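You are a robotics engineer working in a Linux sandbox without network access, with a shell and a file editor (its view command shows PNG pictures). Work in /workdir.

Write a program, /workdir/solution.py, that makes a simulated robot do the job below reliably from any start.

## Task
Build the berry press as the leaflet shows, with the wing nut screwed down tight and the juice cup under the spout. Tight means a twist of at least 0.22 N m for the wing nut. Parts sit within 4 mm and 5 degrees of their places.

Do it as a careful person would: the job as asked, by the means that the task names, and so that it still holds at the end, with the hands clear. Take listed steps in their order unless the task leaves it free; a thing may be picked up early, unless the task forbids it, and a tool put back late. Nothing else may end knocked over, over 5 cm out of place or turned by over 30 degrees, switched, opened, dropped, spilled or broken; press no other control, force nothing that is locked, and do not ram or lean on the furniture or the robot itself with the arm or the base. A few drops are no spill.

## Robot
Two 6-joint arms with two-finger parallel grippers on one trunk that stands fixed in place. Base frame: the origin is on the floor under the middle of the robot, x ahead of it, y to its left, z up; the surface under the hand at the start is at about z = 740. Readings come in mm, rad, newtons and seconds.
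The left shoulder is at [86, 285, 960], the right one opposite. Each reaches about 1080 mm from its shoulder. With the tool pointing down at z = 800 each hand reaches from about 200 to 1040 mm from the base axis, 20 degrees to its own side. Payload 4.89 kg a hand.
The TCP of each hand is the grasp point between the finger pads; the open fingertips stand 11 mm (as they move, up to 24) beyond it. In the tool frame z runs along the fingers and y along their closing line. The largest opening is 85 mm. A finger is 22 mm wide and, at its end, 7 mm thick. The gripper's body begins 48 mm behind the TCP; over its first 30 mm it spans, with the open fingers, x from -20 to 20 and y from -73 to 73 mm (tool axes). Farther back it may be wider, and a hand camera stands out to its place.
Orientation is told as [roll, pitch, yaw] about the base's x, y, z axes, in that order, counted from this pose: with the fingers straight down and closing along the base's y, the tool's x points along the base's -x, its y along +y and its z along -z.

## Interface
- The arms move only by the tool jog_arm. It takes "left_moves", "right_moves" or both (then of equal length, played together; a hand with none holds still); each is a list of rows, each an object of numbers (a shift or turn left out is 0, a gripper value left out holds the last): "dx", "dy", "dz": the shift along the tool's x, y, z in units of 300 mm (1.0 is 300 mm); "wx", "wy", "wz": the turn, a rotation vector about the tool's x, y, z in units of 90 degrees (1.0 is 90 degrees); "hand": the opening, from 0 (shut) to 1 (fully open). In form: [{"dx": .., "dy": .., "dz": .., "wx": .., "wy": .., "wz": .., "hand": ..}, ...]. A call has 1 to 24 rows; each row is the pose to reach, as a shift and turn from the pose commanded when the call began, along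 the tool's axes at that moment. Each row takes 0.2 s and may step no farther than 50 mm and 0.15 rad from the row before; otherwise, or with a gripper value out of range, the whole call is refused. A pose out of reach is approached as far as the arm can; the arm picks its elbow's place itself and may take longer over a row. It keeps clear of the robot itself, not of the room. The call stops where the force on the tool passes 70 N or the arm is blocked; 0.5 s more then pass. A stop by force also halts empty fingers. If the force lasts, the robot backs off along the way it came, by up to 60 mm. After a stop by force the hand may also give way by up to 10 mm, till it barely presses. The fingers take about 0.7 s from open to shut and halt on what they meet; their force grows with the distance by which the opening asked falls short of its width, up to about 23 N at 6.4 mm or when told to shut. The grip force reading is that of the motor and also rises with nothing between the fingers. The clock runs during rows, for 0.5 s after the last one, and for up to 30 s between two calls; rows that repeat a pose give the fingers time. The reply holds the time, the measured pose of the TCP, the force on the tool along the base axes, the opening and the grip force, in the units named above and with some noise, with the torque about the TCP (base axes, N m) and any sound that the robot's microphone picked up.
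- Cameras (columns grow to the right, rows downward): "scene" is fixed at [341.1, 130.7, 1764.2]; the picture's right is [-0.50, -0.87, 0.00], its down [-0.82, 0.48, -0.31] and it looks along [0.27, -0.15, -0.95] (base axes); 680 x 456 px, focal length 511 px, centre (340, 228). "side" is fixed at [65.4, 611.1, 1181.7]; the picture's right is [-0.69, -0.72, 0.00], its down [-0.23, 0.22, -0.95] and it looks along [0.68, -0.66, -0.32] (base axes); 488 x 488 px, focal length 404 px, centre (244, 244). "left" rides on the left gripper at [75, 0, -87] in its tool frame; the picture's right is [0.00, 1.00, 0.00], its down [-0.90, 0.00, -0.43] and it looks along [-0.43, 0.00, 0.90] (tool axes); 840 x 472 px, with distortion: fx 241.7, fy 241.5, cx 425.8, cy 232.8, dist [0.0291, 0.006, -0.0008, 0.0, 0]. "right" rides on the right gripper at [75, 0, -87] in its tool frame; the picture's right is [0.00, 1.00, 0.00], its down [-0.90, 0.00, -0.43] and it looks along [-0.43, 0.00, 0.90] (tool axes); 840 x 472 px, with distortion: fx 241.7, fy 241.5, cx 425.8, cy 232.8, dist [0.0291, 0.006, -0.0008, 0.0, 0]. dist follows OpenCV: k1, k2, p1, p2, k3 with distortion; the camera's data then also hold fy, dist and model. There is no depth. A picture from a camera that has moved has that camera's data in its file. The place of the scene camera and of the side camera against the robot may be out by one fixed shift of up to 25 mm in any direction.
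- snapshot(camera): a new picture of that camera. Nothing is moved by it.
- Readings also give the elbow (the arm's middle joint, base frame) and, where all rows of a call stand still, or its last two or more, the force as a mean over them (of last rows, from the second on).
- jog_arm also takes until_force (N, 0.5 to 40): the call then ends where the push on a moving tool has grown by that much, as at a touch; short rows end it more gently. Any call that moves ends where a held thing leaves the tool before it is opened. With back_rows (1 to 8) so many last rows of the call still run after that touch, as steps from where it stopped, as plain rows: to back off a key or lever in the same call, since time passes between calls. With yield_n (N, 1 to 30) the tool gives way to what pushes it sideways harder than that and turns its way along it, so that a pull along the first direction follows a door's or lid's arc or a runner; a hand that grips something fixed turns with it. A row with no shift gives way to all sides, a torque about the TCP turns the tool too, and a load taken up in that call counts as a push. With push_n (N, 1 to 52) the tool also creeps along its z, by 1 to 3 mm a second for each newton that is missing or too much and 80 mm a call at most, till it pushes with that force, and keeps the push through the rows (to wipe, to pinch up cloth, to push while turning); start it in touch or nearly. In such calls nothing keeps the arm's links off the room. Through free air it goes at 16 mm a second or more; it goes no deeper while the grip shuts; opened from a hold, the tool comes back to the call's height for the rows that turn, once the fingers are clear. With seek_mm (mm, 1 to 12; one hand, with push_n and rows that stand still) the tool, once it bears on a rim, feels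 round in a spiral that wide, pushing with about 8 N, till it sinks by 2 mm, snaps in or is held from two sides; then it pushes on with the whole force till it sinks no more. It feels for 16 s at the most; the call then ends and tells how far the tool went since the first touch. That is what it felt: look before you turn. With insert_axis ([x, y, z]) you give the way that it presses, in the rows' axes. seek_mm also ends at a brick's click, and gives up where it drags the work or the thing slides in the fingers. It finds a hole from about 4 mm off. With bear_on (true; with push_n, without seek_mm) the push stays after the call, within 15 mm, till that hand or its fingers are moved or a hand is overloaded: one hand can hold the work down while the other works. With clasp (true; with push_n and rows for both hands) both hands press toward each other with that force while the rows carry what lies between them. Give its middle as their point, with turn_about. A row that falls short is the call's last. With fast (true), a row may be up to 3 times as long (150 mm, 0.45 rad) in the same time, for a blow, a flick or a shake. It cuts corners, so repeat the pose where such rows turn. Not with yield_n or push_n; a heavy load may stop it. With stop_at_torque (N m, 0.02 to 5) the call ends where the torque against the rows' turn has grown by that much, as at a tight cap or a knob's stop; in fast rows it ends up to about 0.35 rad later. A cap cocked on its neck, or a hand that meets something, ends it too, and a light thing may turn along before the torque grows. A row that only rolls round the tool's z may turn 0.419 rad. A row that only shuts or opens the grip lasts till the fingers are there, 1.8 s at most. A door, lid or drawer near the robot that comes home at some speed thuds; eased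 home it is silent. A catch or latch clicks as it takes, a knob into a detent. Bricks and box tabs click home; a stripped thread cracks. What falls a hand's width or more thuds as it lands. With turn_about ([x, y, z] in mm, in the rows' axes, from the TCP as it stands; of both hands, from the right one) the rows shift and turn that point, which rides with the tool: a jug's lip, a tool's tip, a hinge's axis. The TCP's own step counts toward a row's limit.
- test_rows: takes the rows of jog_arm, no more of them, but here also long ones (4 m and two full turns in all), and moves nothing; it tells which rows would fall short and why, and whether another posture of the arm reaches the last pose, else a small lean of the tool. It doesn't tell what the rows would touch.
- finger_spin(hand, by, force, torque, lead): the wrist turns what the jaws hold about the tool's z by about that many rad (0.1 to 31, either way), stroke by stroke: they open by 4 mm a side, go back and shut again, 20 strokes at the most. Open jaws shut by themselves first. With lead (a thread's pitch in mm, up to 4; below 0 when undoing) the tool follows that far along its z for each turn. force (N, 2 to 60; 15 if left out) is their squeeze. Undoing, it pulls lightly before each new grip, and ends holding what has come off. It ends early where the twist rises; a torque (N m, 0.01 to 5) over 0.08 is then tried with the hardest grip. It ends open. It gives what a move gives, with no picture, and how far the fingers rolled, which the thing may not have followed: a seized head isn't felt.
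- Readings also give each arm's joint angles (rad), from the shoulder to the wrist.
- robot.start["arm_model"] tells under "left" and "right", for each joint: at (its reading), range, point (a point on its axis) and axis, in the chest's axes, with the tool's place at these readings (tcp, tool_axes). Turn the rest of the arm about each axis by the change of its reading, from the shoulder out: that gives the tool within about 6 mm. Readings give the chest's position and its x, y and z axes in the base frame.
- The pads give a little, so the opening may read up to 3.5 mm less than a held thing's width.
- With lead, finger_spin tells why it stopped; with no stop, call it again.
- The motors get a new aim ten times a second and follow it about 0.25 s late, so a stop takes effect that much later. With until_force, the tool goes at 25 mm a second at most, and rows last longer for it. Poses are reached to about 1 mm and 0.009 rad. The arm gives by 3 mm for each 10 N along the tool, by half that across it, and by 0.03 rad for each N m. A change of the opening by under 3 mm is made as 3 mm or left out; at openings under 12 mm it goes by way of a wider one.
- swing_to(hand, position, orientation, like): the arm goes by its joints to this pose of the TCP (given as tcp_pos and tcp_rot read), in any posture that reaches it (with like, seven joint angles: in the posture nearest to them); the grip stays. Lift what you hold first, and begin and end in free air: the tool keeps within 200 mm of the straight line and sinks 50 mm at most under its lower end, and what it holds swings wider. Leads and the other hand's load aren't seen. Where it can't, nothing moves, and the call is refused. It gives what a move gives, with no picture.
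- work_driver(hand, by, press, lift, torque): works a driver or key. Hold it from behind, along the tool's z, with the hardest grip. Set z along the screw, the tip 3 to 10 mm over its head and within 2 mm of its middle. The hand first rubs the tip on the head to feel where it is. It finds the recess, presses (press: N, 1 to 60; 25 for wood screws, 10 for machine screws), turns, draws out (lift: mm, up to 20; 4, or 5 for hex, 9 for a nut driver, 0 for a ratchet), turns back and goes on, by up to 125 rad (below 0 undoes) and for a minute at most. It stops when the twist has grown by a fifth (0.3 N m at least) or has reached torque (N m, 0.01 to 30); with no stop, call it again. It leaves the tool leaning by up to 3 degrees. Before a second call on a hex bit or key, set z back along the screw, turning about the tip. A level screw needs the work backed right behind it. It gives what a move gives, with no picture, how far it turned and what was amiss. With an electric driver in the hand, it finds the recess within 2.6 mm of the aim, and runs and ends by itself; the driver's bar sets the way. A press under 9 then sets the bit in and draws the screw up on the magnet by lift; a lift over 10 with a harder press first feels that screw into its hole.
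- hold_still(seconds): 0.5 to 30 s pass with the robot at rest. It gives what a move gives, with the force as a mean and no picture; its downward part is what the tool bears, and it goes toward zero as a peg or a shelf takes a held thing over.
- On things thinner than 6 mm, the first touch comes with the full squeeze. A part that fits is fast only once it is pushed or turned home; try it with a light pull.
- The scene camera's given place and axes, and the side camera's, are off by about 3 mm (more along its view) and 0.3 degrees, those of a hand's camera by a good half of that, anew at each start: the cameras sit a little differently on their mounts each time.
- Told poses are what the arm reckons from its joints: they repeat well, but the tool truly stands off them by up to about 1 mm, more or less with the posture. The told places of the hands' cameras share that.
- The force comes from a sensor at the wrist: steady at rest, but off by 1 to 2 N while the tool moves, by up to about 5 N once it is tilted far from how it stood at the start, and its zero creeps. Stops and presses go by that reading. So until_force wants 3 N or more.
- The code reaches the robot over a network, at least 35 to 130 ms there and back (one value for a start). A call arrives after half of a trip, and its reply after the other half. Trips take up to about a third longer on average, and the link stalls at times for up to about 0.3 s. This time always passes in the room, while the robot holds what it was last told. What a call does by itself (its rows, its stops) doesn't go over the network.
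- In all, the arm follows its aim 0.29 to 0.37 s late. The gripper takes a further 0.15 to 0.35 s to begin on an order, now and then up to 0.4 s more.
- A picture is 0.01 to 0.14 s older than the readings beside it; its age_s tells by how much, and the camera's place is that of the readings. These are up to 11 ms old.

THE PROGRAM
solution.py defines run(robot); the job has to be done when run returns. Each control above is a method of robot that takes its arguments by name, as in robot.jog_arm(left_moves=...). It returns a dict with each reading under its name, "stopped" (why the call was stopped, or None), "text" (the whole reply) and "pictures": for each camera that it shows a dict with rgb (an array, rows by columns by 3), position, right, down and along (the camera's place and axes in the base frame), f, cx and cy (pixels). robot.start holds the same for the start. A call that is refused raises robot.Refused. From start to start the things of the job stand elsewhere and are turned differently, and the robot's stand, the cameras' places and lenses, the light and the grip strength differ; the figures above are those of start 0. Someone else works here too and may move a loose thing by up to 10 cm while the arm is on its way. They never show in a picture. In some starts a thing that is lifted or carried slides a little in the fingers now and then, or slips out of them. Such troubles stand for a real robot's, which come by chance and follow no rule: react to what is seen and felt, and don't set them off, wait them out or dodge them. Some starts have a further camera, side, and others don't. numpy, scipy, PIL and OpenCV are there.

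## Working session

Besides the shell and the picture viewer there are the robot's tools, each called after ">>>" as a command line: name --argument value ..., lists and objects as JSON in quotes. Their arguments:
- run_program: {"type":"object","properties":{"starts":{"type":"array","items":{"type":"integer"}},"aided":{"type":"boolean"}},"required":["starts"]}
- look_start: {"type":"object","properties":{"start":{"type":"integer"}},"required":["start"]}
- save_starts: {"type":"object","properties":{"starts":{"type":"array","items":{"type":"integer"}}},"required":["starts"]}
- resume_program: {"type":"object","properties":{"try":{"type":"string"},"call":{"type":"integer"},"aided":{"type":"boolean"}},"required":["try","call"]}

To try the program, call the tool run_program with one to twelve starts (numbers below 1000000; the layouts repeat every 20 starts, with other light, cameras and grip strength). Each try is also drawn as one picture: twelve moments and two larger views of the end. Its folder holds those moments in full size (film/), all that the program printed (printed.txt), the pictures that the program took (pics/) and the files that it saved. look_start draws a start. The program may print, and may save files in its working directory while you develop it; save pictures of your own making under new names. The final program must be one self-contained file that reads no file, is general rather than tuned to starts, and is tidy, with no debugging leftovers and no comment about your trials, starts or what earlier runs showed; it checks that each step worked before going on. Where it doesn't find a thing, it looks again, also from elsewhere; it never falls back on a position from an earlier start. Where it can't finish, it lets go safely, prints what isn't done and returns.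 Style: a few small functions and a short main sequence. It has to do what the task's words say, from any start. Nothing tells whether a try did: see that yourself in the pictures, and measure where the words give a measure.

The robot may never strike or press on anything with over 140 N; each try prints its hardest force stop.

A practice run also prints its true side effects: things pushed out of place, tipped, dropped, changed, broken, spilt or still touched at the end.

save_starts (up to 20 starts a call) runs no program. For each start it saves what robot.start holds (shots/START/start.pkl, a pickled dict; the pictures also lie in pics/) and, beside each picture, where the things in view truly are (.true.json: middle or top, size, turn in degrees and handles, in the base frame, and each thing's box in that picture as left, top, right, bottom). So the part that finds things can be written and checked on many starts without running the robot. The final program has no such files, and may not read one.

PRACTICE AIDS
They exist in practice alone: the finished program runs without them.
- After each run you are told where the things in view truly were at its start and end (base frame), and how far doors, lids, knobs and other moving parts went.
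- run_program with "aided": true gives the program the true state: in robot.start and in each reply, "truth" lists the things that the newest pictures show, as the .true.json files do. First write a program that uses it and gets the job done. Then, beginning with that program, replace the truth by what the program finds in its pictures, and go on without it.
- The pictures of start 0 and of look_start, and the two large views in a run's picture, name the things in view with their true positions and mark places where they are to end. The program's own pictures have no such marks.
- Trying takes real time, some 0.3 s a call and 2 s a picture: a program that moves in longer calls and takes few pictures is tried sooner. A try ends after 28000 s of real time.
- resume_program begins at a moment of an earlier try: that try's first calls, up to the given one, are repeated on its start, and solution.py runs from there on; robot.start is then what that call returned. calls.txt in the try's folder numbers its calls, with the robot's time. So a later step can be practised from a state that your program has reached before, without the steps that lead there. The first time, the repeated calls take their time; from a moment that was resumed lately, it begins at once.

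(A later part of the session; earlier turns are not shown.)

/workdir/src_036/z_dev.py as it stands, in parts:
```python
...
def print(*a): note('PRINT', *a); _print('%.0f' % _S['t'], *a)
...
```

```bash
cd /workdir && cat src/b_find.py src/b_stray.py
```

```text
# ---------------------------------------------------------------- finding things

def best_fit(view, shape, poses, least):
    """The pose at which the shape matches best, or None if none matches well enough."""
    best = max(poses, key=lambda pose: quality(view, shape, pose, 0.1), default=None)
    return best if best is not None and quality(view, shape, best, 0.1) > least else None


def find_press(view, hide):
    """The pose of the press, or None; hide marks in the view what the press covers of itself."""
    rim = np.vstack([arc(radius, z, 50) for radius, z in ((94.8, 75.4), (91.9, 75.4), (70.6, FLOOR))])
    cover, finds = view.cover, [(0.62, None)]
    for guess in Plan(view).search(lambda eye: rim, [frame((0, 0, TABLE))], 10):
        view.cover = cover
        hide(view, guess)
        guess = spin(view, press_shape, fit([view], lambda eye: rim, guess), np.arange(0, 2 * np.pi, 0.03))
        pose = fit([view], press_shape, guess)
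        finds.append((quality(view, press_shape, pose, 0.15), pose))
    return max(finds, key=lambda find: find[0])[1]


def fit_press(views, pose, calibrate):
    """Fits the press in several views; which way its spout points may not have shown in a single one."""
    pose = slide(views[0], press_shape, pose, 6)
    for _ in range(3):
        pose = fit(views, press_shape, pose, FLAT, WIDE, calibrate)
        turns = [pose @ upright((0, 0, 0), k * np.pi / 90) for k in range(180)]
        pose = max(turns, key=lambda turn: sum(quality(view, press_shape, turn, 0.1) for view in views))
    if min(quality(view, press_shape, pose, 0.1) for view in views) < 0.5:
        raise Trouble("the views of the press do not agree")
    return pose


def find_rack(view, sockets):
    shape = rack_shape(sockets)
    turns = [upright((0, 0, TRAY), yaw) for yaw in np.arange(-np.pi / 2, np.pi / 2, 0.035)]
    guesses = Plan(view, span=(150, 150)).search(shape, turns, 3)
    return best_fit(view, shape, [fit([view], shape, guess) for guess in guesses], 0.45)


def resting_poses(kind):
    """The ways a part may stand: flat on the table or the tray, or tipped over the tray's edge or another part."""
    tips = [(TABLE, np.arcsin((TRAY - TABLE) / (run * max(kind.foot, 18))), 8) for run in (1.25, 1.9)]
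    tips += [(TRAY - 3, tilt, 12) for tilt in (0.2, 0.33, 0.46) if kind.radius > 40]
    return [frame((0, 0, TABLE)), frame((0, 0, TRAY))] + [
        frame((0, 0, z + kind.foot * np.sin(tilt)), tilt * np.array([np.cos(way), np.sin(way), 0]))
        for z, tilt, count in tips for way in np.arange(count) * 2 * np.pi / count]


def top_of(kind, pose):
    return pose @ frame(kind.rings[0][1] * UP)


def settle(views, kind, pose):
    """Fits a loose part, as standing flat unless it is clearly tipped."""
    shape = part_shape(kind)
    if kind is NUT:
        pose = spin(views[-1], shape, pose, np.arange(0, np.pi, 0.08))
    spin_free = (1, 1, 1, 1, 1, kind is NUT)
    tipped = fit(views, shape, pose, np.multiply(LOOSE, spin_free))
    top = top_of(kind, tipped)[:3, 3]
    sight = top - views[-1].camera[:3, 3]
    options = [(tipped, np.interp(norm(tilt_of(tipped)) * kind.radius, (2.5, 4), (-0.15, -0.03)))]
    for z in [TABLE, TRAY] + [TABLE + TONGUE] * (kind is CUP):
        at = top + sight * (z + kind.rings[0][1] - top[2]) / sight[2]
        options.append((fit(views, shape, upright((*at[:2], z), yaw_of(tipped)), np.multiply(FLAT, spin_free)), 0))
    return max(options, key=lambda option: option[1] + np.mean([quality(v, shape, option[0]) for v in views]))[0]


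def likeness(view, kind, pose):
    """How much the picture at this pose looks like the part, by outline and colour; about 0.85 if it is there."""
    (outer, z), (inner, _) = kind.rings[:2]
    red, green, blue = view.colour(apply(pose, arc((outer + inner) / 2, z, 24)[:, 0]))
    score = quality(view, part_shape(kind), pose)
    if kind is NUT:
        ground = view.colour(apply(pose, arc(24, 0, 24)[:, 0]))[1]
        return score + 0.26 * (green < 0.65 * ground) - 0.3 * (red > 1.3 * green + 0.02)
    if kind is BOARD:  # a spacer looks like its hub, but has no disc of dark wood round it
        disc = view.colour(apply(pose, arc(35, 14, 24)[:, 0]))
        score += 0.16 * (disc[0] / disc[1] > max(1.45, 0.9 * red / green))
    if kind in (BOARD, SPACER):
        return score - 0.3 * (red < 1.25 * blue or red > 2.2 * green)
    return score - 0.3 * (red > 1.65 * blue)


def find_parts(view):
    """The loose parts in a view, as (kind, pose); of overlapping finds the large or the better one counts."""
    plan, finds, parts = Plan(view), [], []
    for kind in KINDS:
        for guess in plan.search(top_shape(kind), resting_poses(kind), 6 if kind is SPACER else 3):
            pose = settle([view], kind, guess)
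            finds.append((likeness(view, kind, pose), kind, pose))
    for score, kind, pose in sorted(finds, key=lambda find: -find[0] - (find[1].radius > 40)):
        if score > 0.7 and all(apart(pose, at) > 0.8 * (kind.foot + other.foot) for other, at in parts):
            parts.append((kind, pose))
    return parts


def along_sight(views, kind, pose):
    """The heights and tilts of a part that suit all the views best, with its top on the first one's line of sight."""
    shape, top = part_shape(kind), top_of(kind, pose)[:3, 3]
    sight = top - views[0].camera[:3, 3]
    tilts = [(0, 0, 0)] + [tilt * np.array([np.cos(way), np.sin(way), 0])
                           for tilt in (0.12, 0.24, 0.36) for way in np.arange(12) * np.pi / 6]
    guesses = [frame(top + sight * rise / sight[2], tilt) @ upright(-kind.rings[0][1] * UP, yaw_of(pose))
               for rise, tilt in product(np.arange(-12, 13, 1.5), tilts)]
    guesses.sort(key=lambda guess: sum(quality(view, shape, guess) for view in views))
    return [fit(views, shape, guess, LOOSE[:5] + (0,), WIDE) for guess in guesses[-2:]]


def find_again(views, kind, pose):
    """Fits a part anew where it was seen before; the last of the views is the new one."""
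    def merit(option):
        jumped = len(views) == 1 and apart(top_of(kind, option), top_of(kind, pose)) > 5
        return np.mean([quality(view, part_shape(kind), option) for view in views]) - 0.2 * jumped

    guesses = Plan(views[-1], pose[:2, 3], (20, 20)).search(top_shape(kind), resting_poses(kind), 1)
    if len(views) > 1:
        guesses += along_sight(views, kind, pose)
    best = max((settle(views, kind, guess) for guess in [pose] + guesses), key=merit)
    if quality(views[-1], part_shape(kind), best, 0.2) < 0.42:
        raise Trouble(f"the {kind.name} is no longer where it was seen")
    return best


def see_stave(view, pose, span, least):
    """Fits an upright stave near this pose; None if there is none."""
    pose = fit([view], stave_shape, slide(view, stave_shape, pose, span), (2, 2, 0, 0, 0, 0.03), (2, 1.5, 1.2))
    red, green, _ = view.colour(apply(pose, rectangle(7, 2, STAVE[2], 4, 2)[:, 0]))
    return best_fit(view, stave_shape, [pose], least) if green < red < 2.2 * green else None


def see_held(view, kind, pose):
    """How a round part has slid or swung between the pads; None if that does not show."""
    shape, pads = part_shape(kind), view.tool @ frame((0, 0, -15))
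    rolls = np.arange(-0.05, 0.26, 0.05) if kind is HOOP else [0]
    slips = [np.r_[-drop * UP, view.tool[:3, :2] @ (-roll, pitch)]
             for drop, roll, pitch in product(range(-2, 13, 2), rolls, np.arange(-0.15, 0.16, 0.05))]

    def merit(guess):
        return quality(view, shape, guess, 0.15) - 0.3 * norm(tilt_of(guess))

    guesses = sorted((nudged(pads, slip) @ inv(pads) @ pose for slip in slips), key=merit)[-3:] + [pose]
    poses = [fit([view], shape, guess, (1.5, 1.5, 1.5, 0.03, 0.03, 0.05 * (kind is NUT))) for guess in guesses]
    return best_fit(view, shape, [max(poses, key=merit)], 0.4)


def see_held_stave(view, pose):
    """How a stave has slid or swung between the pads, by the edges of its two ends."""
    pads = frame((0, 0, STAVE[2] - 8))
    ends = [line((x, -5, z), (x, 5, z), 3) for x, z in ((-11, 0.2), (-10.8, 109.8), (10.8, 109.8))]
    face = [line((-11, -5, z), (-11, 5, z), 1) for z in (5, 9, 13)]
    strokes = apply(inv(pads), np.vstack(ends + face))
    slips = product(np.arange(-2.5, 2.6, 0.5), range(-14, 7), np.arange(-0.13, 0.131, 0.005))
    trials = np.array([(x, 0, z, 0, swing, 0) for x, z, swing in slips])
    moved = strokes + trials[:, None, None, :3] + np.cross(trials[:, None, None, 3:], strokes)
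    contrast = view.contrast(apply(pose @ pads, moved))
    scores = contrast[:, :9].mean(1) - 0.3 * contrast[:, 9:].max(1).clip(0)
    wood = view.hue(apply(pose, line((-11, 0, 35), (-11, 0, 75), 5)[:, 0])).mean(0)
    scores -= 3 * norm(view.hue(apply(pose @ pads, moved[:, 9:, 0])) - wood, axis=2).clip(0.03, 0.13).mean(1)
    best = trials[np.argmax(scores - abs(trials) @ (0.03, 0, 0.004, 0, 1, 0) - 0.15 * (trials[:, 2] != 0))]
    foot = apply(inv(pads), np.vstack(ends[:1] + [line((-11, y, 0), (-11, y, 60), 4) for y in (-4.9, 4.9)]))
    guess = pose @ pads @ frame(best[:3], best[3:])
    return fit([view], lambda eye: foot, guess, (0, 0, 0, 0.01, 0.01, 0), (1.5, 1.2)) @ inv(pads)


# ---------------------------------------------------------------- finding fallen parts
# A fallen part's origin is its middle.

def stave_edges():
    """Strokes along the twelve edges of a stave, the long ones first, and for each the faces that meet there."""
    strokes, faces = [], []
    for signs in sorted(product((-1, 0, 1), repeat=3), key=lambda signs: abs(signs[2])):
        if signs.count(0) == 1:
            along, count = np.equal(signs, 0), 7 if signs[2] == 0 else 1 + (signs[0] == 0)
            strokes.append(line((signs - 1.1 * along) * STAVE / 2, (signs + 1.1 * along) * STAVE / 2, count))
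            faces += [signs] * count
    return np.vstack(strokes), np.array(faces)


EDGES, FACES = stave_edges()


def on_silhouette(eye):
    return (eye[..., None, :] * FACES > STAVE / 2).sum(-1) == 1


def fallen_shape(kind):
    """The shape of a part seen from any side."""
    if kind is PLANK:
        return lambda eye: EDGES[on_silhouette(eye)]
    (radius, top), (bore, _) = kind.rings[:2]
    wing = [(13, 0, 3), (29, 0, 8), (35.6, 0, 13), (35.6, 0, 24), (29.5, 0, 28), (13, 0, 19)]
    wing = np.vstack([line(a, b, int(norm(np.subtract(a, b)) / 3)) for a, b in zip(wing, wing[1:])])

    def shape(eye):
        x, y, z = eye + kind.height / 2 * UP
        way, half = np.arctan2(y, x), np.arccos(radius / max(np.hypot(x, y), radius))
        parts = [arc(kind.foot, 0, 18) if z < 0 else arc(kind.foot, 0, 10, way, half),
                 arc(radius, top, 18) if z > top else arc(radius, top, 10, way, half)]
        if kind is NUT:
            parts += [wing * (side, 1, 1) for side in (-1, 1)]
        else:
            flank = line((kind.foot, 0, 0), (radius, 0, top), int(top / 3))
            parts += [apply(upright((0, 0, 0), way + side * half), flank) for side in (-1, 1)]
        if kind is CUP:
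            parts.append(arc(*CUP_BAND, 12, way, 0.8 * half))
        return np.vstack(parts) - kind.height / 2 * UP
    return shape


def wooden(view, points):
    red, green, blue = np.moveaxis(sample(view.image, view.project(points)) ** 2, -1, 0)
    return (red > 1.12 * green) & (red < 2.6 * green) & (red > 1.6 * blue)


def stave_scores(views, poses):
    """How much each pose looks like a stave: edges on both sides and at the ends, and wood within."""
    turns, middles = poses[:, :3, :3].transpose(0, 2, 1), poses[:, None, :3, 3]
    strokes = (EDGES.reshape(-1, 3) @ turns + middles).reshape(len(poses), -1, 2, 3)
    spine = np.linspace(-46, 46, 7)[:, None] * UP @ turns + middles
    weights = np.where(FACES[:, 2], 3, 1)
    score, count = 0, 0
    for view in views:
        rim = on_silhouette((turns @ (view.camera[:3, 3] - middles).transpose(0, 2, 1))[..., 0])
        contrast, seen = view.contrast(strokes), view.sees(strokes[:, :, 0])
        both = np.where(rim, contrast * seen, 1)[:, :28].reshape(-1, 4, 7).min(1)
        sides = (seen | ~rim)[:, :28].reshape(-1, 4, 7).all(1) & rim[:, :28].any(1)[:, None]
        bare = view.sees(spine) & ~wooden(view, spine)
        score += contrast * seen * rim @ weights + 2 * (both * sides).sum(1) - 5 * bare.sum(1)
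        count += seen * rim @ weights + 2 * sides.sum(1) + 4
    sunk, edgewise = (TABLE - 2 - strokes[..., 2].min((1, 2))).clip(0), abs(poses[:, 2, 0] * poses[:, 2, 1])
    return score / count - 0.05 * sunk - 0.15 * edgewise


def bars_in(view, middle):
    """Short wooden bars in a view: for each, the ray to its middle and the normal of its plane of sight."""
    sides = np.vstack([line((-25, y, 0), (25, y, 0), 8) for y in (-0.5, 0.5)])
    poses = [upright((0, 0, TABLE + 90), yaw) @ np.diag([1, width, 1, 1])
             for yaw in np.arange(0, np.pi, 0.1) for width in (8, 10, 12.5, 15, 17.5, 20, 23, 27)]
    bars = Plan(view, middle, (230, 290)).search(lambda eye: sides, poses, 300)
    bars = [bar for bar in bars if wooden(view, apply(bar, [(x, 0, 0) for x in (-15, 0, 15)])).all()][:40]
    rays = np.array([bar[:3, 3] - view.camera[:3, 3] for bar in bars]).reshape(-1, 3)
    normals = np.cross(rays, np.array([bar[:3, 0] for bar in bars]).reshape(-1, 3))
    return [(ray / norm(ray), normal / norm(normal)) for ray, normal in zip(rays, normals)]


def crossings(a, bars_a, b, bars_b):
    """The poses of staves that would show as a bar in both of two views."""
    base = b.camera[:3, 3] - a.camera[:3, 3]
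    for (ray, normal), (other_ray, other_normal) in product(bars_a, bars_b):
        axis = np.cross(normal, other_normal)
        reach = ray * (base @ other_normal) / (ray @ other_normal + 1e-9)
        at = a.camera[:3, 3] + reach
        if norm(axis) > 0.2 and TABLE < at[2] < TABLE + 170 and norm(np.cross(reach - base, other_ray)) < 35:
            axis /= norm(axis)
            pose = frame(at)
            pose[:3, :3] = np.array([normal, np.cross(axis, normal), axis]).T
            yield pose


def fit_fallen(views, kind, pose, spread):
    """Fits a fallen part, but for its roll about its own axis, which outlines tell badly."""
    for _ in range(2):
        fitted = fit(views, fallen_shape(kind), pose, spread)
        pose = fitted @ upright((0, 0, 0), -yaw_of(inv(pose) @ fitted) * (kind is not NUT))
    return pose


def climb(views, pose, random):
    """Improves a stave's pose by ever smaller random steps."""
    for size in np.geomspace(1, 0.15, 10):
        steps = size * random.normal(size=(150, 6)) * (2.5, 2.5, 16, 0.07, 0.07, 0.5) * (random.random((150, 6)) < 0.5)
        moves = np.tile(np.eye(4), (len(steps), 1, 1))
        moves[:, :3, :3], moves[:, :3, 3] = Rotation.from_rotvec(steps[:, 3:]).as_matrix(), steps[:, :3]
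        pose = pose @ moves[stave_scores(views, pose @ moves).argmax()]
    rolled = [pose @ upright((0, 0, 0), roll) for roll in np.arctan2(pose[2, 1], pose[2, 0]) + np.arange(6) * np.pi / 6]
    poses = np.array([fit_fallen(views, PLANK, guess, (3, 3, 3, 0.1, 0.1, 0.1)) for guess in [pose] + rolled])
    return poses[stave_scores(views, poses).argmax()]


def find_fallen(views, middle):
    """Likely poses of a stave that lies, leans or stands anywhere near this place."""
    bars = [(view, bars_in(view, middle)) for view in views]
    trials = np.array([upright(along * UP, k * np.pi / 6) for along in (-30, 0, 30) for k in range(-2, 4)])
    axes = [pose for a, b in combinations(bars, 2) for pose in crossings(*a, *b)]
    finds = []
    for first in range(0, len(axes), 100):
        poses = (np.array(axes[first:first + 100])[:, None] @ trials).reshape(-1, 4, 4)
        finds += zip(stave_scores(views, poses), poses)
    guesses = []
    for _, pose in sorted(finds, key=lambda find: -find[0])[:2000]:
        if all(norm((pose - other)[:3, 3]) > 25 or abs(pose[:3, 2] @ other[:3, 2]) < 0.95 for other in guesses):
            guesses = (guesses + [pose])[:16]
    random = np.random.default_rng(0)
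    poses = [climb(views, pose, random) for pose in guesses]
    return [pose @ frame(turn=(np.pi * (pose[2, 2] < 0), 0, 0)) for pose in poses]


def lying(at, yaw):
    """A pose whose x and z axes lie level."""
    return upright(at, yaw) @ frame(turn=(np.pi / 2, 0, 0))


def lying_score(views, kind, pose):
    """How much the views look like a round part on its side, by outline and colour."""
    skin = np.vstack([arc(kind.foot, share * kind.height, 5, np.pi / 2, 0.7)[:, 0] for share in (-0.3, -0.1, 0.1)])
    red, green, blue = np.mean([view.colour(apply(pose, skin)) for view in views], 0)
    if kind is SPACER:
        wrong = not 1.25 * blue < red < 2.4 * green
    else:
        wrong = red > 1.6 * blue or (kind is NUT) != (green < 0.2)
    return np.mean([quality(view, fallen_shape(kind), pose, 0.5) for view in views]) - 0.3 * wrong


def find_lying(view, kind):
    """Likely poses of a round part on its side."""
    shape, poses = fallen_shape(kind), []
    turns = [lying((0, 0, z + kind.foot), yaw) for z in (TABLE, TRAY) for yaw in np.arange(0, 2 * np.pi, np.pi / 18)]
    for x, y in product((-85, 55), (-170, 0, 170)):
        for guess in Plan(view, apply(view.tool, (x, y, 0)), (75, 90)).search(shape, turns, 3):
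            poses.append(fit([view], shape, guess, (20, 20, 1, 0.1, 0.1, 0.3)))
    return poses
```

>>> run_program --starts '[170,171,172,173,174,175,176,177,178,179,180,181]'

```text
start 170: the program ran to its end; ended at 946 s after 522 calls; force stops 0; side effects: none; picture: runs/037_start170/film.png
truly, at the start (base frame, mm): press base middle [606.0, 114.0, 858.0], turned -81.0 degrees; stave middle [547.0, 464.0, 807.0], turned -92.0 degrees; stave middle [546.0, 419.0, 807.0], turned -92.0 degrees; stave middle [544.0, 374.0, 807.0], turned -92.0 degrees; stave middle [543.0, 329.0, 807.0], turned -92.0 degrees; stave middle [622.0, 462.0, 807.0], turned -92.0 degrees; stave middle [621.0, 417.0, 807.0], turned -92.0 degrees; stave middle [619.0, 372.0, 807.0], turned -92.0 degrees; stave middle [618.0, 327.0, 807.0], turned -92.0 degrees; stave middle [697.0, 459.0, 807.0], turned -92.0 degrees; stave middle [696.0, 414.0, 807.0], turned -92.0 degrees; stave middle [694.0, 369.0, 807.0], turned -92.0 degrees; stave middle [693.0, 324.0, 807.0], turned -92.0 degrees; hoop middle [711.0, -123.0, 761.0], turned -173.0 degrees; pressing board middle [547.0, -112.0, 769.0], turned -90.0 degrees; spacer block middle [754.0, -248.0, 766.0], turned 141.0 degrees
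truly, at the end (base frame, mm): press base middle [606.0, 114.0, 858.0], turned -81.0 degrees; stave middle [635.0, 107.0, 857.0], turned -51.0 degrees; stave middle [545.0, 141.0, 857.0], turned -171.0 degrees; stave middle [643.0, 186.0, 857.0], turned -141.0 degrees; stave middle [590.0, 206.0, 857.0], turned -82.0 degrees; stave middle [580.0, 98.0, 857.0], turned -111.0 degrees; stave middle [652.0, 131.0, 857.0], turned -21.0 degrees; stave middle [548.0, 170.0, 857.0], turned -21.0 degrees; stave middle [619.0, 203.0, 857.0], turned -111.0 degrees; stave middle [609.0, 95.0, 857.0], turned -81.0 degrees; stave middle [556.0, 115.0, 857.0], turned -141.0 degrees; stave middle [655.0, 159.0, 857.0], turned -171.0 degrees; stave middle [564.0, 194.0, 857.0], turned -51.0 degrees; hoop middle [600.0, 149.0, 906.0], turned -158.0 degrees; pressing board middle [600.0, 150.0, 841.0], turned -73.0 degrees; spacer block middle [600.0, 150.0, 872.0], turned -177.0 degrees
The press is built.

start 171: the program ran to its end; ended at 959 s after 517 calls; force stops 0; side effects: none; picture: runs/037_start171/film.png
truly, at the start (base frame, mm): press base middle [674.0, 182.0, 858.0], turned -86.0 degrees; stave middle [637.0, 508.0, 807.0], turned -90.0 degrees; stave middle [637.0, 463.0, 807.0], turned -90.0 degrees; stave middle [637.0, 418.0, 807.0], turned -90.0 degrees; stave middle [637.0, 373.0, 807.0], turned -90.0 degrees; stave middle [712.0, 508.0, 807.0], turned -90.0 degrees; stave middle [712.0, 463.0, 807.0], turned -90.0 degrees; stave middle [712.0, 418.0, 807.0], turned -90.0 degrees; stave middle [712.0, 373.0, 807.0], turned -90.0 degrees; stave middle [787.0, 508.0, 807.0], turned -90.0 degrees; stave middle [787.0, 463.0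, 807.0], turned -90.0 degrees; stave middle [787.0, 418.0, 807.0], turned -90.0 degrees; stave middle [787.0, 373.0, 807.0], turned -90.0 degrees; hoop middle [784.0, -80.0, 761.0], turned -90.0 degrees; pressing board middle [647.0, -62.0, 769.0], turned -90.0 degrees; spacer block middle [564.0, -159.0, 766.0], turned -87.0 degrees
truly, at the end (base frame, mm): press base middle [674.0, 182.0, 858.0], turned -86.0 degrees; stave middle [702.0, 173.0, 857.0], turned -56.0 degrees; stave middle [616.0, 215.0, 857.0], turned -176.0 degrees; stave middle [718.0, 250.0, 857.0], turned -146.0 degrees; stave middle [668.0, 274.0, 857.0], turned -86.0 degrees; stave middle [647.0, 169.0, 857.0], turned -116.0 degrees; stave middle [722.0, 194.0, 857.0], turned -26.0 degrees; stave middle [621.0, 244.0, 857.0], turned -26.0 degrees; stave middle [696.0, 269.0, 857.0], turned -116.0 degrees; stave middle [676.0, 163.0, 857.0], turned -86.0 degrees; stave middle [625.0, 188.0, 857.0], turned -146.0 degrees; stave middle [727.0, 223.0, 857.0], turned -176.0 degrees; stave middle [640.0, 265.0, 857.0], turned -56.0 degrees; hoop middle [672.0, 219.0, 905.0], turned -74.0 degrees; pressing board middle [671.0, 218.0, 841.0], turned -69.0 degrees; spacer block middle [671.0, 219.0, 928.0], turned -60.0 degrees
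The press is built.

start 172: the program ran to its end; ended at 992 s after 528 calls; force stops 0; side effects: none; picture: runs/037_start172/film.png
truly, at the start (base frame, mm): press base middle [860.0, 70.0, 858.0], turned -77.0 degrees; stave middle [782.0, 409.0, 807.0], turned -89.0 degrees; stave middle [783.0, 364.0, 807.0], turned -89.0 degrees; stave middle [784.0, 319.0, 807.0], turned -89.0 degrees; stave middle [786.0, 274.0, 807.0], turned -89.0 degrees; stave middle [857.0, 411.0, 807.0], turned -89.0 degrees; stave middle [858.0, 366.0, 807.0], turned -89.0 degrees; stave middle [859.0, 321.0, 807.0], turned -89.0 degrees; stave middle [861.0, 276.0, 807.0], turned -89.0 degrees; stave middle [932.0, 413.0, 807.0], turned -89.0 degrees; stave middle [933.0, 368.0, 807.0], turned -89.0 degrees; stave middle [934.0, 323.0, 807.0], turned -89.0 degrees; stave middle [935.0, 278.0, 807.0], turned -89.0 degrees; hoop middle [934.0, -180.0, 761.0], turned -90.0 degrees; pressing board middle [797.0, -162.0, 769.0], turned -90.0 degrees; spacer block middle [977.0, -302.0, 766.0], turned -90.0 degrees
truly, at the end (base frame, mm): press base middle [860.0, 71.0, 858.0], turned -77.0 degrees; stave middle [889.0, 66.0, 857.0], turned -47.0 degrees; stave middle [797.0, 95.0, 857.0], turned -167.0 degrees; stave middle [892.0, 145.0, 857.0], turned -137.0 degrees; stave middle [839.0, 162.0, 857.0], turned -77.0 degrees; stave middle [835.0, 54.0, 857.0], turned -107.0 degrees; stave middle [905.0, 91.0, 857.0], turned -18.0 degrees; stave middle [798.0, 124.0, 857.0], turned -17.0 degrees; stave middle [868.0, 161.0, 857.0], turned -107.0 degrees; stave middle [864.0, 53.0, 857.0], turned -77.0 degrees; stave middle [811.0, 69.0, 857.0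], turned -137.0 degrees; stave middle [906.0, 120.0, 857.0], turned -167.0 degrees; stave middle [814.0, 148.0, 857.0], turned -47.0 degrees; hoop middle [853.0, 107.0, 906.0], turned -71.0 degrees; pressing board middle [851.0, 108.0, 841.0], turned -74.0 degrees; spacer block middle [851.0, 106.0, 928.0], turned -56.0 degrees
The press is built.

start 173: the program ran to its end; ended at 961 s after 528 calls; force stops 0; side effects: none; picture: runs/037_start173/film.png
truly, at the start (base frame, mm): press base middle [741.0, 32.0, 858.0], turned -82.0 degrees; stave middle [687.0, 358.0, 807.0], turned -90.0 degrees; stave middle [687.0, 312.0, 807.0], turned -90.0 degrees; stave middle [687.0, 268.0, 807.0], turned -90.0 degrees; stave middle [687.0, 223.0, 807.0], turned -90.0 degrees; stave middle [762.0, 358.0, 807.0], turned -90.0 degrees; stave middle [762.0, 312.0, 807.0], turned -90.0 degrees; stave middle [762.0, 268.0, 807.0], turned -90.0 degrees; stave middle [762.0, 223.0, 807.0], turned -90.0 degrees; stave middle [837.0, 358.0, 807.0], turned -90.0 degrees; stave middle [837.0, 312.0, 807.0], turned -90.0 degrees; stave middle [837.0, 268.0, 807.0], turned -90.0 degrees; stave middle [837.0, 223.0, 807.0], turned -90.0 degrees; hoop middle [834.0, -230.0, 761.0], turned -90.0 degrees; pressing board middle [697.0, -212.0, 769.0], turned -90.0 degrees; spacer block middle [903.0, -386.0, 766.0], turned 57.0 degrees
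truly, at the end (base frame, mm): press base middle [741.0, 32.0, 858.0], turned -82.0 degrees; stave middle [770.0, 25.0, 857.0], turned -53.0 degrees; stave middle [680.0, 62.0, 857.0], turned -172.0 degrees; stave middle [779.0, 104.0, 857.0], turned -142.0 degrees; stave middle [728.0, 125.0, 857.0], turned -82.0 degrees; stave middle [714.0, 18.0, 857.0], turned -112.0 degrees; stave middle [787.0, 48.0, 857.0], turned -21.0 degrees; stave middle [684.0, 90.0, 857.0], turned -22.0 degrees; stave middle [757.0, 121.0, 857.0], turned -112.0 degrees; stave middle [743.0, 14.0, 857.0], turned -82.0 degrees; stave middle [691.0, 35.0, 857.0], turned -142.0 degrees; stave middle [791.0, 77.0, 857.0], turned -172.0 degrees; stave middle [701.0, 113.0, 857.0], turned -52.0 degrees; hoop middle [736.0, 69.0, 905.0], turned -69.0 degrees; pressing board middle [736.0, 69.0, 841.0], turned -69.0 degrees; spacer block middle [736.0, 69.0, 928.0], turned 93.0 degrees
The press is built.

start 174: the program ran to its end; ended at 960 s after 535 calls; force stops 0; side effects: none; picture: runs/037_start174/film.png
truly, at the start (base frame, mm): press base middle [639.0, 53.0, 858.0], turned -89.0 degrees; stave middle [587.0, 408.0, 807.0], turned -90.0 degrees; stave middle [587.0, 362.0, 807.0], turned -90.0 degrees; stave middle [587.0, 317.0, 807.0], turned -90.0 degrees; stave middle [587.0, 272.0, 807.0], turned -90.0 degrees; stave middle [662.0, 408.0, 807.0], turned -90.0 degrees; stave middle [662.0, 362.0, 807.0], turned -90.0 degrees; stave middle [662.0, 317.0, 807.0], turned -90.0 degrees; stave middle [662.0, 272.0, 807.0], turned -90.0 degrees; stave middle [737.0, 408.0, 807.0], turned -90.0 degrees; stave middle [737.0, 362.0, 807.0], turned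 -90.0 degrees; stave middle [737.0, 317.0, 807.0], turned -90.0 degrees; stave middle [737.0, 272.0, 807.0], turned -90.0 degrees; hoop middle [758.0, -172.0, 761.0], turned 85.0 degrees; pressing board middle [597.0, -162.0, 769.0], turned -90.0 degrees; spacer block middle [806.0, -330.0, 766.0], turned -179.0 degrees
truly, at the end (base frame, mm): press base middle [639.0, 53.0, 858.0], turned -89.0 degrees; stave middle [667.0, 42.0, 857.0], turned -59.0 degrees; stave middle [582.0, 89.0, 857.0], turned -179.0 degrees; stave middle [686.0, 119.0, 857.0], turned -149.0 degrees; stave middle [637.0, 146.0, 857.0], turned -88.0 degrees; stave middle [611.0, 42.0, 857.0], turned -119.0 degrees; stave middle [686.0, 64.0, 857.0], turned -29.0 degrees; stave middle [589.0, 118.0, 857.0], turned -29.0 degrees; stave middle [665.0, 140.0, 857.0], turned -119.0 degrees; stave middle [639.0, 34.0, 857.0], turned -89.0 degrees; stave middle [590.0, 62.0, 857.0], turned -149.0 degrees; stave middle [694.0, 92.0, 857.0], turned -179.0 degrees; stave middle [610.0, 139.0, 857.0], turned -59.0 degrees; hoop middle [637.0, 90.0, 906.0], turned 112.0 degrees; pressing board middle [637.0, 91.0, 841.0], turned -78.0 degrees; spacer block middle [638.0, 90.0, 928.0], turned -139.0 degrees
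The press is built.

start 175: the program ran to its end; ended at 1059 s after 549 calls; force stops 0; side effects: none; picture: runs/037_start175/film.png
truly, at the start (base frame, mm): press base middle [827.0, 145.0, 858.0], turned -92.0 degrees; stave middle [737.0, 458.0, 807.0], turned -90.0 degrees; stave middle [737.0, 413.0, 807.0], turned -90.0 degrees; stave middle [737.0, 368.0, 807.0], turned -90.0 degrees; stave middle [737.0, 323.0, 807.0], turned -90.0 degrees; stave middle [812.0, 458.0, 807.0], turned -90.0 degrees; stave middle [812.0, 413.0, 807.0], turned -90.0 degrees; stave middle [812.0, 368.0, 807.0], turned -90.0 degrees; stave middle [812.0, 323.0, 807.0], turned -90.0 degrees; stave middle [887.0, 458.0, 807.0], turned -90.0 degrees; stave middle [887.0, 413.0, 807.0], turned -90.0 degrees; stave middle [887.0, 368.0, 807.0], turned -90.0 degrees; stave middle [887.0, 323.0, 807.0], turned -90.0 degrees; hoop middle [889.0, -141.0, 761.0], turned -90.0 degrees; pressing board middle [747.0, -112.0, 769.0], turned -90.0 degrees; spacer block middle [695.0, -312.0, 760.0], turned 131.0 degrees
truly, at the end (base frame, mm): press base middle [827.0, 145.0, 858.0], turned -92.0 degrees; stave middle [854.0, 133.0, 857.0], turned -60.0 degrees; stave middle [772.0, 183.0, 857.0], turned -1.0 degrees; stave middle [877.0, 208.0, 857.0], turned -152.0 degrees; stave middle [829.0, 238.0, 857.0], turned -92.0 degrees; stave middle [799.0, 135.0, 857.0], turned -122.0 degrees; stave middle [875.0, 153.0, 857.0], turned -32.0 degrees; stave middle [780.0, 212.0, 857.0], turned -31.0 degrees; stave middle [857.0, 230.0, 857.0], turned -122.0 degrees; stave middle [826.0, 126.0, 857.0], turned -92.0 degrees; stave middle [779.0, 156.0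, 857.0], turned -152.0 degrees; stave middle [884.0, 181.0, 857.0], turned -2.0 degrees; stave middle [801.0, 231.0, 857.0], turned -61.0 degrees; hoop middle [829.0, 183.0, 906.0], turned -92.0 degrees; pressing board middle [828.0, 182.0, 841.0], turned -62.0 degrees; spacer block middle [828.0, 183.0, 900.0], turned 74.0 degrees
The press is built.

start 176: the program ran to its end; ended at 1028 s after 545 calls; force stops 0; side effects: none; picture: runs/037_start176/film.png
truly, at the start (base frame, mm): press base middle [648.0, 128.0, 858.0], turned -87.0 degrees; stave middle [537.0, 458.0, 807.0], turned -90.0 degrees; stave middle [537.0, 413.0, 807.0], turned -90.0 degrees; stave middle [537.0, 368.0, 807.0], turned -90.0 degrees; stave middle [537.0, 323.0, 807.0], turned -90.0 degrees; stave middle [612.0, 458.0, 807.0], turned -90.0 degrees; stave middle [612.0, 413.0, 807.0], turned -90.0 degrees; stave middle [612.0, 368.0, 807.0], turned -90.0 degrees; stave middle [612.0, 323.0, 807.0], turned -90.0 degrees; stave middle [687.0, 458.0, 807.0], turned -90.0 degrees; stave middle [687.0, 413.0, 807.0], turned -90.0 degrees; stave middle [687.0, 368.0, 807.0], turned -90.0 degrees; stave middle [687.0, 323.0, 807.0], turned -90.0 degrees; hoop middle [703.0, -124.0, 761.0], turned 12.0 degrees; pressing board middle [547.0, -112.0, 769.0], turned -90.0 degrees; spacer block middle [701.0, -349.0, 754.0], turned -48.0 degrees
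truly, at the end (base frame, mm): press base middle [648.0, 128.0, 858.0], turned -87.0 degrees; stave middle [677.0, 118.0, 857.0], turned -57.0 degrees; stave middle [591.0, 162.0, 857.0], turned -177.0 degrees; stave middle [694.0, 196.0, 857.0], turned -147.0 degrees; stave middle [644.0, 220.0, 857.0], turned -87.0 degrees; stave middle [621.0, 116.0, 857.0], turned -117.0 degrees; stave middle [696.0, 140.0, 857.0], turned -27.0 degrees; stave middle [597.0, 191.0, 857.0], turned -27.0 degrees; stave middle [672.0, 215.0, 857.0], turned -118.0 degrees; stave middle [650.0, 110.0, 857.0], turned -87.0 degrees; stave middle [600.0, 135.0, 857.0], turned -146.0 degrees; stave middle [703.0, 168.0, 857.0], turned -176.0 degrees; stave middle [616.0, 212.0, 857.0], turned -58.0 degrees; hoop middle [647.0, 164.0, 906.0], turned 28.0 degrees; pressing board middle [647.0, 165.0, 841.0], turned -80.0 degrees; spacer block middle [648.0, 166.0, 900.0], turned 0.0 degrees
Trouble: the part slipped out of the fingers
Trouble: the part slipped out of the fingers
The press is built.

start 177: the program ran to its end; ended at 923 s after 518 calls; force stops 0; side effects: none; picture: runs/037_start177/film.png
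truly, at the start (base frame, mm): press base middle [793.0, 135.0, 858.0], turned -89.0 degrees; stave middle [687.0, 458.0, 807.0], turned -90.0 degrees; stave middle [687.0, 413.0, 807.0], turned -90.0 degrees; stave middle [687.0, 368.0, 807.0], turned -90.0 degrees; stave middle [687.0, 323.0, 807.0], turned -90.0 degrees; stave middle [762.0, 458.0, 807.0], turned -90.0 degrees; stave middle [762.0, 413.0, 807.0], turned -90.0 degrees; stave middle [762.0, 368.0, 807.0], turned -90.0 degrees; stave middle [762.0, 323.0, 807.0], turned -90.0 degrees; stave middle [837.0, 458.0, 807.0], turned -90.0 degrees; stave middle [837.0, 413.0, 807.0], turned -90.0 degrees; stave middle [837.0, 368.0, 807.0], turned -90.0 degrees; stave middle [837.0, 323.0, 807.0], turned -90.0 degrees; hoop middle [862.0, -130.0, 761.0], turned 87.0 degrees; pressing board middle [706.0, -114.0, 769.0], turned -91.0 degrees; spacer block middle [907.0, -287.0, 766.0], turned 147.0 degrees
truly, at the end (base frame, mm): press base middle [793.0, 135.0, 858.0], turned -89.0 degrees; stave middle [821.0, 126.0, 857.0], turned -59.0 degrees; stave middle [737.0, 172.0, 857.0], turned -179.0 degrees; stave middle [840.0, 202.0, 857.0], turned -149.0 degrees; stave middle [792.0, 228.0, 857.0], turned -89.0 degrees; stave middle [766.0, 124.0, 857.0], turned -119.0 degrees; stave middle [842.0, 146.0, 857.0], turned -29.0 degrees; stave middle [743.0, 200.0, 857.0], turned -28.0 degrees; stave middle [820.0, 222.0, 857.0], turned -118.0 degrees; stave middle [794.0, 117.0, 857.0], turned -89.0 degrees; stave middle [745.0, 144.0, 857.0], turned -148.0 degrees; stave middle [849.0, 174.0, 857.0], turned -179.0 degrees; stave middle [764.0, 220.0, 857.0], turned -59.0 degrees; hoop middle [793.0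, 172.0, 906.0], turned 111.0 degrees; pressing board middle [792.0, 172.0, 841.0], turned -82.0 degrees; spacer block middle [793.0, 172.0, 872.0], turned 177.0 degrees
The press is built.

start 178: the program ran to its end; ended at 964 s after 511 calls; force stops 0; side effects: none; picture: runs/037_start178/film.png
truly, at the start (base frame, mm): press base middle [671.0, 194.0, 858.0], turned -87.0 degrees; stave middle [587.0, 508.0, 807.0], turned -90.0 degrees; stave middle [587.0, 463.0, 807.0], turned -90.0 degrees; stave middle [587.0, 418.0, 807.0], turned -90.0 degrees; stave middle [587.0, 373.0, 807.0], turned -90.0 degrees; stave middle [662.0, 508.0, 807.0], turned -90.0 degrees; stave middle [662.0, 463.0, 807.0], turned -90.0 degrees; stave middle [662.0, 418.0, 807.0], turned -90.0 degrees; stave middle [662.0, 373.0, 807.0], turned -90.0 degrees; stave middle [737.0, 508.0, 807.0], turned -90.0 degrees; stave middle [737.0, 463.0, 807.0], turned -90.0 degrees; stave middle [737.0, 418.0, 807.0], turned -90.0 degrees; stave middle [737.0, 373.0, 807.0], turned -90.0 degrees; hoop middle [734.0, -80.0, 761.0], turned -90.0 degrees; pressing board middle [597.0, -62.0, 769.0], turned -90.0 degrees; spacer block middle [800.0, -191.0, 766.0], turned -156.0 degrees
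truly, at the end (base frame, mm): press base middle [671.0, 194.0, 858.0], turned -87.0 degrees; stave middle [699.0, 185.0, 857.0], turned -57.0 degrees; stave middle [613.0, 229.0, 857.0], turned -177.0 degrees; stave middle [716.0, 262.0, 857.0], turned -147.0 degrees; stave middle [666.0, 287.0, 857.0], turned -87.0 degrees; stave middle [644.0, 181.0, 857.0], turned -117.0 degrees; stave middle [718.0, 206.0, 857.0], turned -27.0 degrees; stave middle [619.0, 257.0, 857.0], turned -27.0 degrees; stave middle [694.0, 282.0, 857.0], turned -117.0 degrees; stave middle [672.0, 176.0, 857.0], turned -87.0 degrees; stave middle [622.0, 201.0, 857.0], turned -147.0 degrees; stave middle [725.0, 234.0, 857.0], turned -177.0 degrees; stave middle [639.0, 278.0, 857.0], turned -57.0 degrees; hoop middle [670.0, 231.0, 906.0], turned -73.0 degrees; pressing board middle [669.0, 230.0, 841.0], turned -74.0 degrees; spacer block middle [668.0, 231.0, 872.0], turned -131.0 degrees
The press is built.

start 179: the program ran to its end; ended at 1585 s after 803 calls; force stops 0; side effects: none; picture: runs/037_start179/film.png
truly, at the start (base frame, mm): press base middle [812.0, 158.0, 858.0], turned -92.0 degrees; stave middle [766.0, 508.0, 807.0], turned -90.0 degrees; stave middle [766.0, 463.0, 807.0], turned -90.0 degrees; stave middle [766.0, 418.0, 807.0], turned -90.0 degrees; stave middle [766.0, 373.0, 807.0], turned -90.0 degrees; stave middle [841.0, 509.0, 807.0], turned -90.0 degrees; stave middle [841.0, 464.0, 807.0], turned -90.0 degrees; stave middle [841.0, 419.0, 807.0], turned -90.0 degrees; stave middle [841.0, 374.0, 807.0], turned -90.0 degrees; stave middle [916.0, 509.0, 807.0], turned -90.0 degrees; stave middle [916.0, 464.0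, 807.0], turned -90.0 degrees; stave middle [916.0, 419.0, 807.0], turned -90.0 degrees; stave middle [916.0, 374.0, 807.0], turned -90.0 degrees; hoop middle [884.0, -80.0, 761.0], turned -90.0 degrees; pressing board middle [747.0, -62.0, 769.0], turned -90.0 degrees; spacer block middle [761.0, -283.0, 754.0], turned -96.0 degrees
truly, at the end (base frame, mm): press base middle [812.0, 158.0, 858.0], turned -93.0 degrees; stave middle [784.0, 148.0, 857.0], turned -123.0 degrees; stave middle [758.0, 198.0, 857.0], turned -2.0 degrees; stave middle [863.0, 221.0, 857.0], turned -152.0 degrees; stave middle [816.0, 251.0, 857.0], turned -93.0 degrees; stave middle [839.0, 146.0, 857.0], turned -63.0 degrees; stave middle [861.0, 165.0, 857.0], turned -33.0 degrees; stave middle [767.0, 225.0, 857.0], turned -33.0 degrees; stave middle [844.0, 243.0, 857.0], turned -122.0 degrees; stave middle [811.0, 140.0, 857.0], turned -93.0 degrees; stave middle [764.0, 170.0, 857.0], turned -154.0 degrees; stave middle [870.0, 193.0, 857.0], turned -3.0 degrees; stave middle [788.0, 245.0, 857.0], turned -63.0 degrees; hoop middle [814.0, 196.0, 905.0], turned -82.0 degrees; pressing board middle [813.0, 195.0, 841.0], turned -81.0 degrees; spacer block middle [814.0, 195.0, 872.0], turned -63.0 degrees
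Trouble: the part slipped out of the fingers
Trouble: the part slipped out of the fingers
Trouble: the part slipped out of the fingers
Trouble: the fallen stave does not stay upright
Trouble: the jaws closed to 38.0 mm instead of 22 mm
The press is built.

start 180: the program ran to its end; ended at 1000 s after 544 calls; force stops 0; side effects: none; picture: runs/037_start180/film.png
truly, at the start (base frame, mm): press base middle [729.0, 88.0, 858.0], turned -89.0 degrees; stave middle [637.0, 408.0, 807.0], turned -90.0 degrees; stave middle [637.0, 362.0, 807.0], turned -90.0 degrees; stave middle [637.0, 317.0, 807.0], turned -90.0 degrees; stave middle [637.0, 272.0, 807.0], turned -90.0 degrees; stave middle [712.0, 408.0, 807.0], turned -90.0 degrees; stave middle [712.0, 362.0, 807.0], turned -90.0 degrees; stave middle [712.0, 317.0, 807.0], turned -90.0 degrees; stave middle [712.0, 272.0, 807.0], turned -90.0 degrees; stave middle [787.0, 408.0, 807.0], turned -90.0 degrees; stave middle [787.0, 362.0, 807.0], turned -90.0 degrees; stave middle [787.0, 317.0, 807.0], turned -90.0 degrees; stave middle [787.0, 272.0, 807.0], turned -90.0 degrees; hoop middle [784.0, -180.0, 761.0], turned -90.0 degrees; pressing board middle [647.0, -162.0, 769.0], turned -90.0 degrees; spacer block middle [599.0, -284.0, 766.0], turned -165.0 degrees
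truly, at the end (base frame, mm): press base middle [729.0, 88.0, 858.0], turned -89.0 degrees; stave middle [757.0, 78.0, 857.0], turned -59.0 degrees; stave middle [673.0, 125.0, 857.0], turned -180.0 degrees; stave middle [777.0, 154.0, 857.0], turned -149.0 degrees; stave middle [728.0, 181.0, 857.0], turned -89.0 degrees; stave middle [701.0, 77.0, 857.0], turned -119.0 degrees; stave middle [778.0, 98.0, 857.0], turned -29.0 degrees; stave middle [680.0, 153.0, 857.0], turned -29.0 degrees; stave middle [756.0, 174.0, 857.0], turned -119.0 degrees; stave middle [729.0, 70.0, 857.0], turned -89.0 degrees; stave middle [680.0, 97.0, 857.0], turned -149.0 degrees; stave middle [784.0, 126.0, 857.0], turned -179.0 degrees; stave middle [700.0, 173.0, 857.0], turned -59.0 degrees; hoop middle [728.0, 125.0, 906.0], turned -66.0 degrees; pressing board middle [729.0, 125.0, 841.0], turned -81.0 degrees; spacer block middle [728.0, 125.0, 900.0], turned -140.0 degrees
The press is built.

start 181: the program ran to its end; ended at 1232 s after 627 calls; force stops 0; side effects: none; picture: runs/037_start181/film.png
truly, at the start (base frame, mm): press base middle [845.0, 226.0, 858.0], turned -100.0 degrees; stave middle [737.0, 558.0, 807.0], turned -90.0 degrees; stave middle [737.0, 513.0, 807.0], turned -90.0 degrees; stave middle [737.0, 468.0, 807.0], turned -90.0 degrees; stave middle [737.0, 423.0, 807.0], turned -90.0 degrees; stave middle [812.0, 558.0, 807.0], turned -90.0 degrees; stave middle [812.0, 513.0, 807.0], turned -90.0 degrees; stave middle [812.0, 468.0, 807.0], turned -90.0 degrees; stave middle [812.0, 423.0, 807.0], turned -90.0 degrees; stave middle [887.0, 558.0, 807.0], turned -90.0 degrees; stave middle [887.0, 513.0, 807.0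], turned -90.0 degrees; stave middle [887.0, 468.0, 807.0], turned -90.0 degrees; stave middle [887.0, 423.0, 807.0], turned -90.0 degrees; hoop middle [884.0, -30.0, 761.0], turned -90.0 degrees; pressing board middle [747.0, -12.0, 769.0], turned -90.0 degrees; spacer block middle [920.0, -242.0, 754.0], turned 144.0 degrees
truly, at the end (base frame, mm): press base middle [846.0, 226.0, 858.0], turned -100.0 degrees; stave middle [871.0, 211.0, 857.0], turned -70.0 degrees; stave middle [797.0, 273.0, 857.0], turned -10.0 degrees; stave middle [904.0, 282.0, 857.0], turned -160.0 degrees; stave middle [862.0, 318.0, 857.0], turned -100.0 degrees; stave middle [816.0, 220.0, 857.0], turned -130.0 degrees; stave middle [895.0, 227.0, 857.0], turned -40.0 degrees; stave middle [809.0, 299.0, 857.0], turned -40.0 degrees; stave middle [888.0, 306.0, 857.0], turned -129.0 degrees; stave middle [842.0, 208.0, 857.0], turned -101.0 degrees; stave middle [799.0, 244.0, 857.0], turned -160.0 degrees; stave middle [907.0, 253.0, 857.0], turned -10.0 degrees; stave middle [833.0, 316.0, 857.0], turned -70.0 degrees; hoop middle [853.0, 263.0, 905.0], turned -26.0 degrees; pressing board middle [853.0, 263.0, 841.0], turned -78.0 degrees; spacer block middle [852.0, 263.0, 872.0], turned 147.0 degrees
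Trouble: the part slipped out of the fingers
The press is built.
```

```bash
cd /workdir && cat t37.py && ls runs/037_start170 runs/037_start170/film && ls runs/037_start170/pics | tail -6 && tail -15 runs/037_start170/calls.txt | cut -c1-220 && cat t38.py && cat t_lib.py
```

```text
"""montage of the last two hand pictures (nut check, cup check) of each start of a run"""
import sys,glob,cv2,numpy as np
ims=[]
for d in sorted(glob.glob(f'runs/{sys.argv[1]}_start*')):
    f=sorted(glob.glob(d+'/pics/*.png'),key=lambda f:int(f.split('/')[-1].split('_')[0]))[-1]
    im=cv2.imread(f)[20:380,200:650]; cv2.putText(im,d[-8:],(5,18),0,.6,(255,255,0),2); ims.append(cv2.resize(im,None,fx=.85,fy=.85,interpolation=cv2.INTER_AREA))
while len(ims)%4: ims.append(ims[0]*0)
cv2.imwrite('v/o.png',np.vstack([np.hstack(ims[k:k+4]) for k in range(0,len(ims),4)]))
runs/037_start170:
calls.txt
film
film.png
pics
printed.txt
solution.py

runs/037_start170/film:
00_0s.png
01_41s.png
02_82s.png
03_121s.png
04_173s.png
05_242s.png
06_304s.png
07_421s.png
08_581s.png
09_722s.png
10_845s.png
11_946s.png
557_right.json
557_right.png
562_right.json
562_right.png
575_right.json
575_right.png
508 922.4 s snapshot
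509 924.7 s jog_arm
510 925.8 s jog_arm
511 927.7 s jog_arm
512 929.8 s jog_arm
513 930.9 s jog_arm
514 932.8 s jog_arm
515 934.0 s jog_arm
516 935.4 s jog_arm
517 936.7 s jog_arm
518 938.5 s jog_arm
519 940.2 s jog_arm
520 940.3 s snapshot
521 942.3 s jog_arm
522 946.2 s jog_arm
import sys,glob,pickle,re,numpy as np
for d in sorted(glob.glob(f'runs/{sys.argv[1]}_start*')):
    T=pickle.load(open(d+'/trace.pkl','rb')); N=open(d+'/notes.txt').read().split('\n')
    k=[i for i,l in enumerate(N) if 'torque grew' in l][-1]; n0=int(N[k].split()[0]); n1=int(N[k+1].split()[0])
    tz=[r['left_ft_torque'][2] for r in T[n0-4:n1+1] if 'time' in r]
    nut=[l for l in N[k:] if ' shape ' in l]
    fits=[l for l in N if 'fit' in l]; pr=[float(x) for x in re.findall(r'-?\d+\.\d+',[l for l in fits if 'press_' in l][-1].split('[')[1])[:4]]
    cup=[float(x) for x in re.findall(r'-?\d+\.\d+',fits[-1].split('[')[1])[:2]]
    off=np.array(cup)-pr[:2]-136.3*np.array([np.cos(pr[3]),np.sin(pr[3])])
    print(d[-8:],'strokes',sum('release' in l and ' 9[78]' and re.search(r' (97|98)\d\.\d y',l) is not None for l in N[k-25:k]),'tz',tz[0],tz[-3:], 'nut',nut[0].split('shape')[1][:48],'cup off %.1f'%np.hypot(*off))
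import sys,time,pickle,glob; sys.path.insert(0,'/workdir')
for f in sorted(glob.glob('/workdir/src/[a-f]_*.py')): exec(open(f).read())
from vt import grid
class FA:
    def __init__(s,p):
        s.pose=frame(p['tcp'][0],Rotation.from_matrix(p['tcp'][1]@np.diag([-1.,1,-1])).as_rotvec()); s.width=p.get('width',85); s.mount=np.eye(4)
def mk(p): return View(p,FA(p))
def draw(v,items,s=2,box=None):
    im=cv2.resize(v.lens['rgb'][...,::-1],None,fx=s,fy=s,interpolation=cv2.INTER_CUBIC)
    for shape,pose,txt in items:
        st=v.outline(shape,pose)[0]
        if len(st):
            for q in (v.project(apply(pose,st[:,0]))+.5)*s-.5: cv2.circle(im,tuple(np.round(q).astype(int)),1 if s>1.9 else 0,(255,255,0),-1)
        q=v.project(pose[:3,3])*s; cv2.putText(im,txt,(int(q[0])-15,int(q[1])),0,.4,(255,255,255))
    return im if box is None else im[int(box[1]*s):int(box[3]*s),int(box[0]*s):int(box[2]*s)]
import json
from PIL import Image
class VA:
    def __init__(s,d): s.pose,s.width,s.mount,s.load=d['pose'],d['width'],d['mount'],d['load']
_VS={}
def view(run,n):
    if run not in _VS: _VS[run]={d['n']:dict(d,f=f[:-4]) for d,f in zip(pickle.load(open(f'runs/{run}/views.pkl','rb')),[f for f in sorted(glob.glob(f'runs/{run}/pics/*.png'),key=lambda f:int(f.split('/')[-1].split('_')[0])) if '/000_' not in f])}
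    d=_VS[run][n]; f=d['f']; p=json.load(open(f+'.json')); p['rgb']=np.array(Image.open(f+'.png').convert('RGB'))
    return View(p,VA(d))
def fp(x): return None if x is None else '[%.1f %.1f %.1f y%.3f t%.3f,%.3f]' % (*x[:3, 3], yaw_of(x), *tilt_of(x)[:2])
def raw(run,n,s=1,box=None): return draw(view(run,n),[],s,box)
```

```bash
cd /workdir && python3 t37.py 037 && python3 -c "
from PIL import Image; print(Image.open('v/o.png').size, Image.open('runs/037_start179/film.png').size)"
```

```text
(1528, 918) (1280, 1000)
```

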